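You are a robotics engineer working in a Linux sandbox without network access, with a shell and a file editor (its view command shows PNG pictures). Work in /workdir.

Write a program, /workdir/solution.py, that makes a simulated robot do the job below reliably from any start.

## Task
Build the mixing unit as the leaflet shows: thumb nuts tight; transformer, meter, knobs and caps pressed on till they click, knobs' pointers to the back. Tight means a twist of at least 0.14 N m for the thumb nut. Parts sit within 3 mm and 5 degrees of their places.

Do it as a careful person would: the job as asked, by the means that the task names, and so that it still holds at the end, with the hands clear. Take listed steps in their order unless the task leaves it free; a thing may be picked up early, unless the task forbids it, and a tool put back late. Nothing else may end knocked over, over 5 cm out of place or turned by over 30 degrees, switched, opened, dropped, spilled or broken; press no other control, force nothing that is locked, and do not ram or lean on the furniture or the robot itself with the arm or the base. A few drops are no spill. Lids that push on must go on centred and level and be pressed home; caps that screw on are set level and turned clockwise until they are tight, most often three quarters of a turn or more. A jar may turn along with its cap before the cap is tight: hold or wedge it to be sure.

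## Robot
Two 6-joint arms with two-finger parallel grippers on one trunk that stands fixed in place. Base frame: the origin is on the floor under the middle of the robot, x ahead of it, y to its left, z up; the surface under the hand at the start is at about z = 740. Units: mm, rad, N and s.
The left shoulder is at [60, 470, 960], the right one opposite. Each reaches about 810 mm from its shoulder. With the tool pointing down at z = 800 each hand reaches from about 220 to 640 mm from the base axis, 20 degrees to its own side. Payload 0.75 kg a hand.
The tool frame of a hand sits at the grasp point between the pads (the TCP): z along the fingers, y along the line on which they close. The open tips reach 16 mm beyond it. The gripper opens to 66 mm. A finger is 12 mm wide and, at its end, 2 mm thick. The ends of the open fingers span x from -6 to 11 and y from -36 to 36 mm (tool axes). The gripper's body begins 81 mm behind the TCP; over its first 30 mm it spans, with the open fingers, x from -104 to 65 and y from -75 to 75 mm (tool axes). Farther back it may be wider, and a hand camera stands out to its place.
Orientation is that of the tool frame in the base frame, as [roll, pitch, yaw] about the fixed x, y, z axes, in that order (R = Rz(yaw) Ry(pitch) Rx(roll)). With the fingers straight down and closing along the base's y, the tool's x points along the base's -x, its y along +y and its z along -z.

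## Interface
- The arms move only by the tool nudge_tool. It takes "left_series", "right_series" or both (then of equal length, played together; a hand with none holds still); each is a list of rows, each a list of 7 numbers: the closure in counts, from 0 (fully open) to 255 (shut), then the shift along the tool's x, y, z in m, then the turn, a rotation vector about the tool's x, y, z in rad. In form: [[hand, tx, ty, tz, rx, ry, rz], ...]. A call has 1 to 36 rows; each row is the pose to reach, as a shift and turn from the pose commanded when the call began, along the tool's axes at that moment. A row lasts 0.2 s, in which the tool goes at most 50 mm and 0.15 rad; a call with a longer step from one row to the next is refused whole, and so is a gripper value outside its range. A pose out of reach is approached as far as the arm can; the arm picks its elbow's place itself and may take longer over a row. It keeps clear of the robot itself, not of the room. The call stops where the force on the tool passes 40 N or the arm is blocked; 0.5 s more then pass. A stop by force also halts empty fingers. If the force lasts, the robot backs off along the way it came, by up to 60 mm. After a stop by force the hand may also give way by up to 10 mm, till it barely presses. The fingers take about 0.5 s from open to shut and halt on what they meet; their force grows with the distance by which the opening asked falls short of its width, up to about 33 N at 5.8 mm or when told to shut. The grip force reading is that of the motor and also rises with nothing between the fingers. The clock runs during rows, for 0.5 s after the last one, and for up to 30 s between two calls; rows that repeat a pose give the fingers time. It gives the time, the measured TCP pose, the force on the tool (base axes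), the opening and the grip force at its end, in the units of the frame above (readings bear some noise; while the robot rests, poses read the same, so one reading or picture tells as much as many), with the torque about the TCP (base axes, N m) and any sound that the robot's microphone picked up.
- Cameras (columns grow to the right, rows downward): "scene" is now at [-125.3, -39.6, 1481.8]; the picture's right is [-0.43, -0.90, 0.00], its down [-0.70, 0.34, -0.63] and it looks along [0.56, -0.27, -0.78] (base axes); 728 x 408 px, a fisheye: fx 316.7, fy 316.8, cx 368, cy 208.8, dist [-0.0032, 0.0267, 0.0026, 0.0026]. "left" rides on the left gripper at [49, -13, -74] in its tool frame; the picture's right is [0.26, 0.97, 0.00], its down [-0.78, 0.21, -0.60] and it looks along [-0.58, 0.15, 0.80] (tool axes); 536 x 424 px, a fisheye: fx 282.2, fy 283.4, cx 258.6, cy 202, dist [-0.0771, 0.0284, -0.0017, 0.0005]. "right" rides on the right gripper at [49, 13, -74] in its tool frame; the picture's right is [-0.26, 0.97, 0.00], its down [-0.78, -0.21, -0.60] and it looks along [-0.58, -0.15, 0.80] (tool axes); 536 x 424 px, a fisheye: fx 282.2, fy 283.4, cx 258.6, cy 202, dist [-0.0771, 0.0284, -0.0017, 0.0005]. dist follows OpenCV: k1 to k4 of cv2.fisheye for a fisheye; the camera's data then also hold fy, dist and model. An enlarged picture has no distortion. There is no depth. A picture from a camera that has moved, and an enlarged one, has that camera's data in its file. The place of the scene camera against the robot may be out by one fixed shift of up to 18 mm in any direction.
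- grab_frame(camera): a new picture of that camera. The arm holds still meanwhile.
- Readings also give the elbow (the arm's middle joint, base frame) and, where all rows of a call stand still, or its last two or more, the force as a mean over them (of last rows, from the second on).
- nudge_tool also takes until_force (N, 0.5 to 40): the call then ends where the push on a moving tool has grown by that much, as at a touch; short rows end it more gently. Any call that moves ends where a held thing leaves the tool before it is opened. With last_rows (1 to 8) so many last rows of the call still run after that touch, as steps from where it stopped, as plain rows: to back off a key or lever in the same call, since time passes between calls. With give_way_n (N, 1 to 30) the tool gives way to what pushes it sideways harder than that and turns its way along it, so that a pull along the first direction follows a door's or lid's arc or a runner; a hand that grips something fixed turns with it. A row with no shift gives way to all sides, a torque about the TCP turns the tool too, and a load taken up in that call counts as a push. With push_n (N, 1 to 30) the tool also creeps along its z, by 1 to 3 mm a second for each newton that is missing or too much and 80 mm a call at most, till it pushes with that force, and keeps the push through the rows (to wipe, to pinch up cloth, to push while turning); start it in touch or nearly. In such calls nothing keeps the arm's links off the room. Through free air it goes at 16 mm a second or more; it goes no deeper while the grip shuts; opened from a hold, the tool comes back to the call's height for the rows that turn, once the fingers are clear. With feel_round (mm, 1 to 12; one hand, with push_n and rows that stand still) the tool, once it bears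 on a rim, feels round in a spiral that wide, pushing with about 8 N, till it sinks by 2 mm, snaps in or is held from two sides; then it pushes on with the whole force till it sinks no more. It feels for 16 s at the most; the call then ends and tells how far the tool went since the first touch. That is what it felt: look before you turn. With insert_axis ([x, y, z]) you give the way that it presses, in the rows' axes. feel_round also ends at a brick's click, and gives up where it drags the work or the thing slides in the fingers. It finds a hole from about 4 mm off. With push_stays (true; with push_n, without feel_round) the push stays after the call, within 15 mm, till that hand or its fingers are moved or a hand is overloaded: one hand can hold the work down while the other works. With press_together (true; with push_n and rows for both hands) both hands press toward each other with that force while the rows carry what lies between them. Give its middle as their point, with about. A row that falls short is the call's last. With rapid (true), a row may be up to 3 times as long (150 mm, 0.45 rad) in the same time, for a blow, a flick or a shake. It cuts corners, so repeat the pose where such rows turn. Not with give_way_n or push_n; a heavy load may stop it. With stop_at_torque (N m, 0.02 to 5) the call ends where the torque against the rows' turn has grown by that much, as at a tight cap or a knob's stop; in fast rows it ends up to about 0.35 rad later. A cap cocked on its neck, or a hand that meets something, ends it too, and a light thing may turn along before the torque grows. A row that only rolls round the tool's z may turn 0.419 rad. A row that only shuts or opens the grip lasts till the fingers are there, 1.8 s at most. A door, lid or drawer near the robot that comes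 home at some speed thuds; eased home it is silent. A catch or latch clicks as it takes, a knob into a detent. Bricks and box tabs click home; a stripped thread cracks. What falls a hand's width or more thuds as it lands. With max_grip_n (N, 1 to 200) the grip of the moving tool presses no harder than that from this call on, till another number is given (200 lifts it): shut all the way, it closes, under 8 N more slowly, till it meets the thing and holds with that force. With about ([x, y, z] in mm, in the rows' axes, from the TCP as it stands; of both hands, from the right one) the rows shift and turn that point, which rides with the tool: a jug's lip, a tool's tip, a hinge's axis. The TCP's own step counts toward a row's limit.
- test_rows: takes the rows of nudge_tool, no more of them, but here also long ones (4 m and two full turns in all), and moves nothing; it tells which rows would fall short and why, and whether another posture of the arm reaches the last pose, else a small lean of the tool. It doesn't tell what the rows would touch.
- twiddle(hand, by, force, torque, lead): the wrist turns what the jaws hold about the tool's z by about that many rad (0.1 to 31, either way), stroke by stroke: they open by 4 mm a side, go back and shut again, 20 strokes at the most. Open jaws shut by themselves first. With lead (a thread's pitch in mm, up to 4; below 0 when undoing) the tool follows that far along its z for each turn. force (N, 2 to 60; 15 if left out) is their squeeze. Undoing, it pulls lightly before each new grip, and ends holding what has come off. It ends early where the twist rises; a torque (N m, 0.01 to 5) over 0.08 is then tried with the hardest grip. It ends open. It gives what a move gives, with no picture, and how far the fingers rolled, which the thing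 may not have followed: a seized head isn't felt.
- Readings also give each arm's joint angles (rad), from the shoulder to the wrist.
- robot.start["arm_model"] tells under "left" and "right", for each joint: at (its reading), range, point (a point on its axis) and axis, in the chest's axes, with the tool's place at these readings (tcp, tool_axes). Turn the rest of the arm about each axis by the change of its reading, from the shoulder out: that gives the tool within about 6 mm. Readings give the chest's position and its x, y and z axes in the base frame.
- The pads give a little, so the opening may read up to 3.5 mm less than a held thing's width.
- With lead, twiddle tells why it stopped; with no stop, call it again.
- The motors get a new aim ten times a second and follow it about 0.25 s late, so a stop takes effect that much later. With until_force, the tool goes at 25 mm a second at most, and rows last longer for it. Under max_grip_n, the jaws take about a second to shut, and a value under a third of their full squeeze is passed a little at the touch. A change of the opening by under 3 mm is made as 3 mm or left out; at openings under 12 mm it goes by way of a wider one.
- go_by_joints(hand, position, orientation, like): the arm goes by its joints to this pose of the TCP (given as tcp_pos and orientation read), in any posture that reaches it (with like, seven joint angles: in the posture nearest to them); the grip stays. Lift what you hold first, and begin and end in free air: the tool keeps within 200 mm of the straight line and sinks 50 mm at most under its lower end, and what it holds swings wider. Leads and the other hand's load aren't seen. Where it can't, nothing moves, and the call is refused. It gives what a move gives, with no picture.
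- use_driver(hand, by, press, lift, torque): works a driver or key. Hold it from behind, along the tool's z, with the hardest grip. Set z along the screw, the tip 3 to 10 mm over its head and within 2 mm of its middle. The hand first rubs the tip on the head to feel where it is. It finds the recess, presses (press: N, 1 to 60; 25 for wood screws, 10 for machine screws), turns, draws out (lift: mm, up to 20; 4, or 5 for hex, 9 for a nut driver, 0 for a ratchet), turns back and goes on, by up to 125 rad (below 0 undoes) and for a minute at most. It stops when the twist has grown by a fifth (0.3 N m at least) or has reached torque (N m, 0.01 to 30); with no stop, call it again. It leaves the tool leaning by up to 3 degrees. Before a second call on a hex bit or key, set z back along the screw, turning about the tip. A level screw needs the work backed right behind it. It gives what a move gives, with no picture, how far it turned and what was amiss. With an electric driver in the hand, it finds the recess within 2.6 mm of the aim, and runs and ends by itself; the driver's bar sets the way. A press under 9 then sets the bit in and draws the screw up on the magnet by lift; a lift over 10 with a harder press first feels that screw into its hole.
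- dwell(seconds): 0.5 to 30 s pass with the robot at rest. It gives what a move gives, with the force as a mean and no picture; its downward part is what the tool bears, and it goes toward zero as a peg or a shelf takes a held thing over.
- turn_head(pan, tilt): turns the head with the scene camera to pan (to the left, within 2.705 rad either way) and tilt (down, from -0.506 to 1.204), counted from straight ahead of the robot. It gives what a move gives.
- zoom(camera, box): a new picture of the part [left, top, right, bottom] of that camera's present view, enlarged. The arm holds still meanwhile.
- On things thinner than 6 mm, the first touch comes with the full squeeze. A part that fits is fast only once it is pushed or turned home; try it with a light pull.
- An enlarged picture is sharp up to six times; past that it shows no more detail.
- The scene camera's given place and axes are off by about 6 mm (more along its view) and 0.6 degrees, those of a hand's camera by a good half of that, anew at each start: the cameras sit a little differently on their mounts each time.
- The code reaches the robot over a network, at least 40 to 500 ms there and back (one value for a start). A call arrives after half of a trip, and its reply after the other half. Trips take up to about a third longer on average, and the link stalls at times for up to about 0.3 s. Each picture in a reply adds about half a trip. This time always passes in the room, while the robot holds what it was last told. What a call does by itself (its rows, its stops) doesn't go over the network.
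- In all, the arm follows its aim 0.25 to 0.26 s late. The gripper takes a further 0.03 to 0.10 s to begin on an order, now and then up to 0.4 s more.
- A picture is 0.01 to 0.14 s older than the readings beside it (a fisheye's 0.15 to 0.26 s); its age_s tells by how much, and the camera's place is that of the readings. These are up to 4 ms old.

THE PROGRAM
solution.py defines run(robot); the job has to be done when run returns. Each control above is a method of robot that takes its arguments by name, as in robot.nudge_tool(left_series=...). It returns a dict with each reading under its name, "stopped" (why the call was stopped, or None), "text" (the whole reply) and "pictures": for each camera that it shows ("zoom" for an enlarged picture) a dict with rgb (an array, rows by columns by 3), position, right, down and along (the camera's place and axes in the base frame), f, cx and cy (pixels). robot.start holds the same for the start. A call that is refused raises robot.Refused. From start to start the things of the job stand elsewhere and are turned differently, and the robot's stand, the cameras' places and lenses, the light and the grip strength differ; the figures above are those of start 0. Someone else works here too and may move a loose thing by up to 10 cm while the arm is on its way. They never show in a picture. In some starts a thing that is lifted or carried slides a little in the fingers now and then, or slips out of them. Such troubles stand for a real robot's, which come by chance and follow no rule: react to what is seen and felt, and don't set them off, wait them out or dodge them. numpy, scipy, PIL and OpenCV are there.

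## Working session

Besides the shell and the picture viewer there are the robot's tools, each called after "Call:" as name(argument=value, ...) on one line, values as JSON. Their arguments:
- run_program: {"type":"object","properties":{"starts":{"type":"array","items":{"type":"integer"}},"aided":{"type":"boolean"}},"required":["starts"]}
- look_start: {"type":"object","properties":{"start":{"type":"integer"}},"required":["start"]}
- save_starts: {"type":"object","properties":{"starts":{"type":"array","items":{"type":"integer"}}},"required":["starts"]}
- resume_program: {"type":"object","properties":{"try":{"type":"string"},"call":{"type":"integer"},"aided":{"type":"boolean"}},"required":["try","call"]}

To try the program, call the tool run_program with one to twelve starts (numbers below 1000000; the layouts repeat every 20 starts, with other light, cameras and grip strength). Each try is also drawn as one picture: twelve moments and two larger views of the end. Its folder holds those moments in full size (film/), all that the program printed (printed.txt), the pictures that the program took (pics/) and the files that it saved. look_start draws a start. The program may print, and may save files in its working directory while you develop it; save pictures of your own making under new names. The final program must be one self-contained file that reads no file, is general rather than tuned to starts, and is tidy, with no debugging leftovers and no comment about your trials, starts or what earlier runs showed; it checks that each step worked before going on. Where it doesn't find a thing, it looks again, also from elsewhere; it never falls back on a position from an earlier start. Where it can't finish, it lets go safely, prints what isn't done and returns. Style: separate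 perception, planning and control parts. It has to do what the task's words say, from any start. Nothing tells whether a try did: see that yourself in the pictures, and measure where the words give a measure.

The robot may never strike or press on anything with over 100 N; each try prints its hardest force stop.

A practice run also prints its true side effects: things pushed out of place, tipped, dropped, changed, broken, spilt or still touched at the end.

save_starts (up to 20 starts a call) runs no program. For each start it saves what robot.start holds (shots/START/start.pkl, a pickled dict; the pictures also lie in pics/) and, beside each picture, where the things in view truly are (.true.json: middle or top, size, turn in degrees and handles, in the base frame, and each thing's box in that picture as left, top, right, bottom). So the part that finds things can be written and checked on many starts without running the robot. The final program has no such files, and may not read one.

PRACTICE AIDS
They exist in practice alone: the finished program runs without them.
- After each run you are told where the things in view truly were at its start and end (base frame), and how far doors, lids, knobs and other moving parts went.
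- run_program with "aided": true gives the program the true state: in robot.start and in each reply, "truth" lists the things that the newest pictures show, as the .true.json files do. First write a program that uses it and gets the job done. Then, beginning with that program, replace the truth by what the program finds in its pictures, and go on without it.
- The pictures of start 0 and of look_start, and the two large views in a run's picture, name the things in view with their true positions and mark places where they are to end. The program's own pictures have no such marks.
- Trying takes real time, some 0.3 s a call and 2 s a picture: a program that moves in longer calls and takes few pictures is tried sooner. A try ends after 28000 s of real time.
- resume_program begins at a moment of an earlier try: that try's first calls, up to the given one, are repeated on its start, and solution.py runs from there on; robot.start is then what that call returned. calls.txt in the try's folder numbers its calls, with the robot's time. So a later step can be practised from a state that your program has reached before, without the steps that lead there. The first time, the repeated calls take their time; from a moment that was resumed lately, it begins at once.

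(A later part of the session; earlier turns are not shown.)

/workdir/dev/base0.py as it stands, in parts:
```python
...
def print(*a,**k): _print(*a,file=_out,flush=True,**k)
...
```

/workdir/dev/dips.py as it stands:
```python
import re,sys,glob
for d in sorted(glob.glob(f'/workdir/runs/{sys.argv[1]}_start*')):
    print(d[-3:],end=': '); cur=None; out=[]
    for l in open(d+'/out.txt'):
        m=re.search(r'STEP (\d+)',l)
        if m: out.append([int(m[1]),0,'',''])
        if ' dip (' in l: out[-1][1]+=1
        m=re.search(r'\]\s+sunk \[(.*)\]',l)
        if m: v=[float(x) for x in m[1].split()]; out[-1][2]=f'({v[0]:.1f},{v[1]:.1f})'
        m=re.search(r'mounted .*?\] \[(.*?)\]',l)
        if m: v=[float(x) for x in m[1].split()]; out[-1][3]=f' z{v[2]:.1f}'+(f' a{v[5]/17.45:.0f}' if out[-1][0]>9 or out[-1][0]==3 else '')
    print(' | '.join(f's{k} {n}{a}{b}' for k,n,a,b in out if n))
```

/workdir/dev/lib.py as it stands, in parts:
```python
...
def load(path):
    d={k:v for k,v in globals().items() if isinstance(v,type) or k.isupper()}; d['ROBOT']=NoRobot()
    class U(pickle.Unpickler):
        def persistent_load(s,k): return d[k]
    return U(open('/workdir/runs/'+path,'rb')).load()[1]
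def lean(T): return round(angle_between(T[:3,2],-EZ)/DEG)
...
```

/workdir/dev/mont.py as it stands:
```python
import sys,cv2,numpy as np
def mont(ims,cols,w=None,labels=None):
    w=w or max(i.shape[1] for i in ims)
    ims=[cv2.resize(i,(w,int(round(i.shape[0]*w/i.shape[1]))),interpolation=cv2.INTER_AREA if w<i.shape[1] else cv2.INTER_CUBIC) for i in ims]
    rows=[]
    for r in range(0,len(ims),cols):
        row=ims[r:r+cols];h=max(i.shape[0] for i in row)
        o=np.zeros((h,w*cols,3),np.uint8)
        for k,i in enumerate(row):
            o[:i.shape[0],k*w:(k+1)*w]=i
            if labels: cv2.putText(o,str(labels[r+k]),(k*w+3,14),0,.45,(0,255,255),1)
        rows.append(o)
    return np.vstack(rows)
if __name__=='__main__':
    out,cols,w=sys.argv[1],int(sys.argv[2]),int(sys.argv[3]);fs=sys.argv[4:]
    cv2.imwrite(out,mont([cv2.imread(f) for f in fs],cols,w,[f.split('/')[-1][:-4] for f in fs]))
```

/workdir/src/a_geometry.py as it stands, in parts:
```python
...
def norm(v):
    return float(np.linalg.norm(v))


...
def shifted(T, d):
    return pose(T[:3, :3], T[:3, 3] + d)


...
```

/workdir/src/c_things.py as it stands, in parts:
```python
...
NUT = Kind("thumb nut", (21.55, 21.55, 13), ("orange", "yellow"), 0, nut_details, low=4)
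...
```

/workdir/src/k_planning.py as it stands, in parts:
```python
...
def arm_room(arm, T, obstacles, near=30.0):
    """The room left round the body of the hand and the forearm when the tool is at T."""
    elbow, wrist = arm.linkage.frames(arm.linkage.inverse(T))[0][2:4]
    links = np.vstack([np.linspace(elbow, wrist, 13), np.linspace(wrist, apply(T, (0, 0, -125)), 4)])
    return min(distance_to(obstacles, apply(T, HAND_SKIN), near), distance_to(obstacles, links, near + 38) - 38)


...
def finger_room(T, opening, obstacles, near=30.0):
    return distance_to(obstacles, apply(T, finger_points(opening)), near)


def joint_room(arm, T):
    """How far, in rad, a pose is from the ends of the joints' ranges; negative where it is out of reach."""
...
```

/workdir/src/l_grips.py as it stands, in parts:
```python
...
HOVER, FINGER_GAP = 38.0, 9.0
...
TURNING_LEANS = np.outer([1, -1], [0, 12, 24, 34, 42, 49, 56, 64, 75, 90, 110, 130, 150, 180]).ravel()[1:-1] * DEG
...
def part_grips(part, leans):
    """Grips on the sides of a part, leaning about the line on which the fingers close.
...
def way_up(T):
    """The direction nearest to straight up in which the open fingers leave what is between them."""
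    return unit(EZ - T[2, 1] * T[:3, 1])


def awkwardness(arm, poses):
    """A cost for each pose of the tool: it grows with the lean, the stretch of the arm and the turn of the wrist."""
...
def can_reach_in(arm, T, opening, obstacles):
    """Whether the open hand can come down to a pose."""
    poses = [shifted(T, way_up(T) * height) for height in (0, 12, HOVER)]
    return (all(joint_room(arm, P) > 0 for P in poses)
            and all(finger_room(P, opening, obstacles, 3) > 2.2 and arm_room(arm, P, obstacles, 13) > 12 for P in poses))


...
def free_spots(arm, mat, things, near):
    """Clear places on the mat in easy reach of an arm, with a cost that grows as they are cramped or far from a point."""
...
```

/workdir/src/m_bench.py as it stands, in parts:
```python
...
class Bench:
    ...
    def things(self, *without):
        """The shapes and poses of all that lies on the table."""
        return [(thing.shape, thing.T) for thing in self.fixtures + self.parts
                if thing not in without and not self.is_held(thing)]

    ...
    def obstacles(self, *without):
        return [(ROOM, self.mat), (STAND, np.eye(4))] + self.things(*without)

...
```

```bash
cd /workdir; cat src/j_parts.py; python3 dev/dips.py 036 | tail -22 | cut -c1-200
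```

```text
# =====================================================================================
# Perception: finding the small parts, and telling what they are and how they lie
# =====================================================================================

HUES = {"red": (-70, 11), "orange": (11, 37), "yellow": (37, 80), "green": (80, 180), "blue": (180, 290)}
STEEP = 50 * DEG


class Part:
    """A small part as last seen. Its margins tell how sure it is which end is its top, and where it points."""

    inspected = False

    def __init__(self, kind, colour, T, score=0.0, merit=0.0):
        self.kind, self.colour, self.T, self.score, self.merit = kind, colour, T, score, merit
        self.shape = kind.shape
        self.end_margin = self.spin_margin = 0.0

    @property
    def centre(self):
        return apply(self.T, self.kind.middle)

    @property
    def tilt(self):
        return angle_between(self.T[:3, 2], EZ)

    @property
    def period(self):
        """The turn about its axis that makes no odds; that is any turn for a round part that lies on its side."""
        return 0 if self.kind.is_round and self.tilt > STEEP else self.kind.period

    @property
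    def is_sure(self):
        return self.score > 0.68 and self.merit > 45

    @property
    def top_margin(self):
        """How sure it is which end is its top; the meter has to show its dial for that."""
        return self.spin_margin / 2 if self.kind is METER else self.end_margin

    @property
    def name(self):
        return f"{self.colour} {self.kind.name}" if self.kind in (KNOB, CAP) else self.kind.name


def beyond_mat(mat, points):
    """How far points lie outside the mat's edges, along its length and its width."""
    return np.abs(apply(inv(mat), points)[..., :2]) - np.array(MAT_SIZE) / 2


def room_on_table(mat, points):
    """How far points lie inside the area in which parts may be."""
    local = apply(inv(mat), points)[..., :2]
    return np.minimum(local - TABLE_AREA[0], TABLE_AREA[1] - local).min(-1)


def ground_level(mat, points, margin=0.0):
    return np.where(beyond_mat(mat, points).max(-1) < margin, MAT_TOP, TABLE_TOP)


def settled(kind, T, eye, mat):
    """The pose, slid along the line of sight, at which a part rests on the mat or the table."""
    ray = unit(eye - apply(T, kind.middle))
    for _ in range(2):
        skin = apply(T, kind.skin)
        T = shifted(T, ray * (ground_level(mat, skin, -2.0) - skin[:, 2]).max() / ray[2])
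    return T


def resting_turns(kind, mat, point):
    """The turns in which a part may rest at a point: level, or slanting from an edge of the mat nearby."""
    level = [rz(yaw) @ R for R in kind.resting_turns()
             for yaw in np.arange(0, np.pi, 12 * DEG)[:1 if kind.is_round and abs(R[2, 2]) > 0.5 else None]]
    turns = list(level)
    side = np.sign(apply(inv(mat), point))
    for axis, beyond in enumerate(beyond_mat(mat, point)):
        if -6 < beyond < 22:
            edge = np.cross(EZ, side[axis] * mat[:3, axis])
            turns += [rot(edge * slant * DEG) @ R for slant in (18, 38) for R in level]
    return turns


def colour_at(picture, kind, T):
    """The name of the colour that a part shows on its upper side."""
    top = np.r_[apply(T, kind.middle)[:2], apply(T, kind.skin)[:, 2].max() - 1]
    spots = top + grid(*[np.linspace(-5, 5, 7)] * 2, [0])
    rgb = np.median(picture.sample(picture.project(spots)), 0)
    hue = cv2.cvtColor(rgb[None, None], cv2.COLOR_RGB2HSV)[0, 0, 0]
    name = next(name for name, (low, high) in HUES.items() if (hue - low) % 360 < high - low)
    richness = np.ptp(rgb) / (rgb.max() + 1)
    if richness < 0.28:
        return "black" if rgb.max() < 190 else "yellow"
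    return "black" if richness < 0.52 and rgb.max() < 150 and name in ("red", "orange") else name


def mark_evidence(shape, poses, picture):
    """For each pose, how many of the shape's marks show, less those that should show and do not."""
    light, dark, facing = (np.array([shape.marks[:, i] @ T[:3, :3].T + T[:3, 3] * (i < 2) for T in poses])
                           for i in range(3))
    squareness = np.clip(5 * (unit(picture.camera[:3, 3] - light) * facing).sum(2) - 0.7, 0, 1)
    squareness *= picture.sees(light.reshape(-1, 3)).reshape(squareness.shape)
    light, dark = (picture.sample(picture.project(spots)).min(2) for spots in (light, dark))
    contrast = (light - dark) / (light + dark + 20)
    return 3 * (squareness * (np.clip(contrast / 0.1 - 1, -1, 1) + 0.2 * contrast)).sum(1)


def evidence(shape, T, picture):
    """The length in mm of the shape's edges that a picture shows, less a share of those that it lacks."""
    outline = Outline(shape, T, picture)
    if not len(outline.index):
        return 0.0
    outline.find_edges(3)
    found = outline.misfit(T, 3.0)[1]
    worth = (1 - CHANCE) * found * np.maximum(outline.weights, 1) - CHANCE * (1 - found) * outline.weights
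    return worth @ outline.lengths + mark_evidence(shape, [T], picture)[0]


def both_ends(kind, T, picture):
    """For either end as the top: the spin that suits the marks best, and by what margin."""
    ends = []
    for turns in kind.turns:
        merits = mark_evidence(kind.shape, T @ turns, picture)
        best = turns[merits.argmax()]
        others = turns[:, :3, 0] @ best[:3, 0] < 0.85
        ends.append((T @ best, merits.max() - merits[others].max(initial=-99)))
    return ends


def rough_poses(kind, view, point, mat, reach):
    """The poses near a point at which the plain body of a part lies best on edges."""
    steps = np.linspace(-reach, reach, 23) * view.scale
    shifts = grid(steps, steps)
    found = []
    for R in resting_turns(kind, mat, point):
        T = settled(kind, pose(R, point - R @ kind.middle), view.camera[:3, 3], mat)
        outline = Outline(kind.plain, T, view)
        if len(outline.index) > 10:
            scores = outline.shift_scores(shifts)
            aside = turn_onto(view.rays(view.centre), view.rays(view.centre + shifts[scores.argmax()]))
            found.append((scores.max(), turned(T, aside, view.camera[:3, 3])))
    return [T for _, T in sorted(found, key=lambda item: -item[0])[:12] if colour_at(view, kind, T) in kind.colours]


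def refined(kind, T, view, mat, shape):
    T = settled(kind, T, view.camera[:3, 3], mat)
    lean = 0.004 if abs(T[2, 2]) > 0.9995 else 0.1
    return fit_edges(shape, T, [view], [3, 3, 0.7, lean, lean, 0.2], (6, 4, 3), apply(T, kind.middle))


def as_part(kind, T, view, mat):
    """The part whose plain body lies at T, the right way round."""
    parts = []
    for start, spin_margin in both_ends(kind, T, view):
        fit = refined(kind, start, view, mat, kind.shape)
        parts.append(Part(kind, colour_at(view, kind, fit.T), fit.T, fit.score, evidence(kind.shape, fit.T, view)))
        parts[-1].spin_margin = spin_margin
        parts[-1].merit -= 12 * (fit.T[2, 2] < -0.6)
    other, part = sorted(parts, key=lambda part: part.merit)
    part.end_margin = part.merit - other.merit
    return part


def recognise(picture, point, mat, kinds, expected=None):
    """The part of one of these kinds that lies near a point, or None. In doubt it is of the expected kind."""
    view = Cutout(picture, point, 92, 3.0)
    bodies = []
    for kind in kinds:
        for T in distinct(rough_poses(kind, view, point, mat, 0.5 * kind.size.max() - 1), 4, 4, 0.45):
            T = refined(kind, T, view, mat, kind.plain).T
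            bodies.append((evidence(kind.plain, T, view) + 12 * (kind is expected), kind, T))
    bodies.sort(key=lambda body: -body[0])
    parts = []
    for kind in kinds:
        keep, spare = (4, 55) if kind is METER else (2, 25)
        poses = [T for merit, other, T in bodies if other is kind and merit > bodies[0][0] - spare]
        parts += [as_part(kind, T, view, mat) for T in distinct(poses, keep, 2, 0.2)]
    return max((part for part in parts if part.colour in part.kind.colours and room_on_table(mat, part.centre) > 5),
               key=lambda part: part.merit + 12 * (part.kind is expected), default=None)


def nearest_turn(period, T, like):
    """Of the poses in which a part looks as it does at T, the one that is turned most like another."""
    if not period:
        return pose(turn_onto(like[:3, 2], T[:3, 2]) @ like[:3, :3], T[:3, 3])
    return min((T @ pose(rz(spin)) for spin in np.arange(0, 6.28, period)), key=lambda P: gap(P, like)[1])


def track(kind, T, picture, sigma, reach):
    """The fit of a part that is within reach mm of a pose, with the same end up."""
    middle = apply(T, kind.middle)
    view = Cutout(picture, middle, 2 * reach + 1.6 * kind.size.max(), 4.5)
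    rolls = (0.0,) if kind.is_round else (0.0, 0.2, -0.2)
    found = locate(kind.plain, T, [view], sigma, reach * view.scale, rolls, middle).T
    if kind.period == 2 * np.pi:
        turns = found @ kind.turns[0]
        merits = mark_evidence(kind.shape, turns, view)
        found = turns[merits.argmax()] if merits.max() > max(merits[0] + 3, 8) else found
    prior = pose(found[:3, :3], middle - found[:3, :3] @ kind.middle)
    return fit_edges(kind.shape, found, [view], sigma, (6, 4, 3), middle, prior)


def spots_in(picture, mat, cell=2.0):
    """Places on the table at which something stands out from both the row and the column that it lies in."""
    xs, ys = np.arange(-270, 230, cell), np.arange(-540, 600, cell)
    plan = apply(mat, grid(xs, ys, [6])).reshape(len(ys), len(xs), 3)
    pixels = picture.project(plan)
    view = picture.sample(pixels, picture.even)
    oddness = np.minimum(*(np.linalg.norm(view - np.median([np.roll(view, 5 * k, axis) for k in range(-5, 6)], 0), axis=2)
                           for axis in (0, 1)))
    oddness = cv2.GaussianBlur(np.clip(oddness - 12, 0, 50) * picture.inside(pixels), (0, 0), 6 / cell)
    peaks = (oddness == cv2.dilate(oddness, np.ones((9, 9)))) & (oddness > 7)
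    points = plan[peaks][np.argsort(-oddness[peaks])]
    return points[(room_on_table(mat, points) > 0) & picture.sees(points + EZ * 6)]


def fit_seat(shape, T, picture, point):
    """The fit of the edges round a seat, which has a little play in the unit at T."""
    fits = [fit_edges(shape, shifted(T, start), [picture], [0.7, 0.7, 0.15, 1e-4, 1e-4, 1e-4], (5, 4, 3), point, T)
            for start in grid([-0.9, 0, 0.9], [-0.9, 0, 0.9], [0])]
    return max(fits, key=lambda fit: fit.score - 0.03 * gap(fit.T, T)[0] ** 2)
162: Traceback (most recent call last):
  File "/workdir/dev/dips.py", line 9, in <module>
    if m: v=[float(x) for x in m[1].split()]; out[-1][2]=f'({v[0]:.1f},{v[1]:.1f})'
             ~~~~~^^^
ValueError: could not convert string to float: '-0.68]'
```

```bash
cd /workdir; awk '/STEP/{printf "\nS%s ",$4} / dip \(/{ s=$0; sub(/.* dip /,"",s); gsub(/[\[\]]/," ",s); n=split(s,a," "); if(a[3]=="sunk") printf "%s%s %.1f:(%.1f,%.1f) ",a[1],a[2],a[4],a[5],a[6]; else printf "%s%s (%.1f,%.1f,%.1f) ",a[1],a[2],a[3],a[4],a[5]}' runs/036_start171/out.txt; echo; awk '/STEP 10/{p=1} /STEP 13/{p=0} p' runs/036_start171/out.txt | grep -E " seat |withheld| hold " | cut -c1-120 | sed -n 1,30p; cat > dev/r7.py <<'E'
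exec(open('/workdir/dev/lib.py').read())
j=load('036_start166/s8.ck'); b=j.bench
p=[p for p in b.parts if p.kind is NUT][0]; print(p.T.round(2), b.mat[:3,3])
for h in b.hands:
    arm=h.arm; n=0;m=0;best=-99
    for g in part_grips(p,TURNING_LEANS):
        T=p.T@g.coming
        if np.isfinite(awkwardness(arm,T[None])[0]):
            n+=1; ok=can_reach_in(arm,T,g.width+8,b.obstacles()); m+=ok
            if n<400 and n%12==0: print(h.name,lean(T),round(joint_room(arm,shifted(T,way_up(T)*HOVER)),2),round(finger_room(T,g.width+8,b.obstacles()),1),round(arm_room(arm,T,b.obstacles()),1),ok)
    print(h.name,n,m,norm((p.centre-arm.shoulder)[:2]))
print(len(free_spots(b.right.arm,b.mat,b.things(p),p.centre)),[s[0].round() for s in free_spots(b.right.arm,b.mat,b.things(p),p.centre)])
E
cd dev; python3 r7.py | cut -c1-300 | tail -24
```

```text
S0 
S1 
S2 (0,0) (-0.3,-0.5,1.2) 
S3 (0,0) 3.7:(-1.2,-0.8) 
S4 (0,0) 3.1:(-0.4,-0.8) 
S5 (0,0) (-0.6,0.6,9.4) 
S6 (0,0) 0.9:(-0.6,-0.4) (0,0) 4.6:(-0.1,-0.1) 
S7 (0,0) 3.0:(-0.2,0.1) 
S8 (0,0) 2.4:(-0.3,-0.1) 
S9 (0,0) 2.6:(0.0,-0.5) 
S10 (0,0) 2.6:(0.5,0.9) 
S11 (0,0) -0.1:(-0.7,-0.6) (0,0) -0.2:(0.1,-0.5) (0.9,0) -0.4:(-0.6,-1.2) (-0.9,0) -0.1:(-1.6,-0.8) (0,0.9) -0.2:(-1.2,0.1) (0,-0.9) -0.3:(-0.1,-0.6) (0,0) 0.4:(0.0,0.8) (1.1,1.1) 2.9:(0.1,1.3) 
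S12 (0,0) -0.1:(-1.0,-0.7) (0,0) -0.1:(-0.9,-1.0) (0.9,0) 0.6:(0.1,0.3) (-0.9,0) -0.4:(-2.2,-0.7) (0,0.9) 0.9:(-0.1,0.6) (0,-0.9) -0.1:(-0.4,-1.3) (0,0) 2.9:(0.5,0.1) 
S13 (0,0) 0.9:(0.5,0.3) (0,0) -0.1:(-0.6,-0.4) (0.9,0) 1.8:(0.6,-0.0) 
S14 (0,0) 0.9:(-0.8,-0.1) (0,0) 3.8:(-0.7,-0.1) 
S15 (0,0) 2.7:(-0.9,-0.7) 
S16 (0,0) 2.7:(-1.1,-0.8) 
S17 (0,0) 1.5:(0.1,-1.1) 
S18 (0,0) 1.8:(-0.6,0.0) 
S19 
[1008 1969s]     hold 0.92 [ 0.71 -0.09 -0.03  4.    0.56  4.61] 26.3
[1013 1977s]     hold 0.86 [ 0.04 -0.12 -0.05  2.12 -0.29  1.97] 26.3
[1013 1978s]     seat 0.85 117 [-0.22  0.02  0.06] [0.03 0.05 0.15]
[1018 1983s]       withheld -0.35 [ 0.62 -0.  ]
[1023 1992s]     hold 0.82 [-0.    0.16 -0.22 -2.09  0.93  1.19] 26.3
[1053 2031s]     hold 0.83 [ -2.04  -0.74  -0.19  86.92 -65.2   59.44] 18.7
[1074 2056s]     hold 0.89 [  1.09  -0.03  -1.05 -10.88   2.26   8.74] 19.0
[1079 2065s]     hold 0.9 [ -0.14   0.09   0.32 -15.59  -9.71 -29.55] 19.0
[1079 2065s]     seat 0.84 243 [-1.08 -0.17  0.03] [0.03 0.04 0.12]
[1086 2073s]       withheld 0.65 [-0.16 -0.1 ]
[1092 2081s]     hold 0.91 [-0.03 -0.03  0.01  4.11  0.14  1.88] 19.0
[1092 2082s]     seat 0.83 241 [-1.08 -0.2   0.02] [0.03 0.04 0.12]
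[1099 2089s]       withheld 0.59 [0.08 0.46]
[1109 2099s]       withheld 1.41 [-0.18 -0.39]
[1120 2111s]       withheld 1.17 [-0.21 -0.45]
[1130 2123s]       withheld 0.6 [-0.73  0.31]
[1135 2129s]       withheld 0.42 [-0.35  0.61]
[1141 2136s]     hold 0.91 [-0.02 -0.02  0.09  5.5  -1.52 -1.09] 19.0
[1141 2137s]     seat 0.84 241 [-1.02 -0.18  0.  ] [0.03 0.04 0.13]
[1146 2141s]       withheld 1.56 [0.31 1.1 ]
[1153 2149s]       withheld 1.1 [0.19 0.57]
[1158 2157s]     hold 0.88 [ 0.13  0.06 -0.33 -0.69  4.54  4.1 ] 19.0
[1180 2178s]     hold 0.94 [  0.61   0.03  -0.28 -20.73   3.91 -14.71] 18.5
[1184 2184s]     hold 0.92 [-0.   -0.02 -0.16 -0.4  -3.76 -9.15] 18.5
[1184 2184s]     seat 0.76 234 [-1.03 -0.08 -0.01] [0.04 0.03 0.13]
[1191 2191s]       withheld -0.32 [-0.77 -0.92]
[1196 2197s]     hold 0.91 [ 0.04 -0.02 -0.07  2.46 -0.43  9.49] 18.5
[1196 2198s]     seat 0.75 235 [-0.94 -0.04 -0.  ] [0.04 0.03 0.13]
[1202 2203s]       withheld 0.7 [-0.77 -0.73]
[1208 2209s]       withheld 1.19 [-0.17  0.55]
left 34 0.35 4.0 -89.3 False
left 56 0.26 2.4 -108.1 False
left 41 0.29 3.9 -108.1 False
left 27 0.26 3.9 -75.9 False
left 56 0.08 -6.6 -13.0 False
left 39 -0.19 0.6 -61.3 False
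left 51 0.28 1.3 -93.8 False
left 38 0.18 1.9 -75.8 False
left 23 0.29 3.1 -72.5 False
left 27 0.14 2.6 7.0 False
left 34 0.35 4.1 -93.7 False
left 56 0.25 -2.7 -111.4 False
left 41 0.29 3.9 -110.7 False
left 27 0.26 3.9 -80.6 False
left 56 0.23 -8.3 -14.2 False
left 39 -0.06 0.4 -4.4 False
left 51 0.29 0.8 -91.4 False
left 38 0.18 1.5 -70.4 False
left 23 0.31 2.9 -29.4 False
left 27 0.11 2.1 30.0 False
left 240 0 589.023328999894
right 56 0.06 -8.3 -14.2 False
right 20 0 724.0626601239879
7 [array([414., -16., 748.]), array([384.,   4., 748.]), array([444., -46., 748.]), array([474., -76., 748.]), array([384., -36., 748.]), array([354.,  24., 748.]), array([414., -66., 748.])]
```

```bash
cd /workdir && wc -l src/*.py && ls dev backup && ls runs | tail -8
```

```text
   117 src/a_geometry.py
   121 src/b_shape.py
   294 src/c_things.py
   286 src/d_vision.py
    96 src/f_kinematics.py
    91 src/g_cameras.py
   198 src/h_control.py
    84 src/i_survey.py
   220 src/j_parts.py
   172 src/k_planning.py
   194 src/l_grips.py
   210 src/m_bench.py
   454 src/n_hand.py
   262 src/p_job.py
  2799 total
backup:
src_0
src_0630
src_0700
src_0745
src_0800
src_0845
src_0910
src_1020

dev:
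Tscene.npy
base0.py
build.py
d4.pkl
dips.py
e1.py
e10.py
e11.py
e12.py
e13.py
e14.py
e15.py
e16.py
e17.py
e18.py
e2.py
e3.py
e4.py
e5.py
e6.py
e7.py
e8.py
e9.py
ed.py
g1.py
g10.py
g11.py
g12.py
g13.py
g14.py
g15.py
g16.py
g2.py
g3.py
g4.py
g5.py
g6.py
g7.py
g8.py
g9.py
h1.py
h2.py
h3.py
h4.py
h5.py
h6.py
h7.py
lay.py
lib.py
m1.py
m2.py
m3.py
m4.py
mont.py
names.py
o
p1.py
p2.py
p3.py
p4.py
p5.py
p6.py
p7.py
p8.py
q1.py
q2.py
q3.py
q4.py
r1.py
r2.py
r3.py
r4.py
r5.py
r6.py
r7.py
rect.py
s1.py
s2.py
s3.py
s4.py
s5.py
slips.py
t
tail.py
035_start162
035_start165
035_start166
035_start171
036_start162
036_start165
036_start166
036_start171
```

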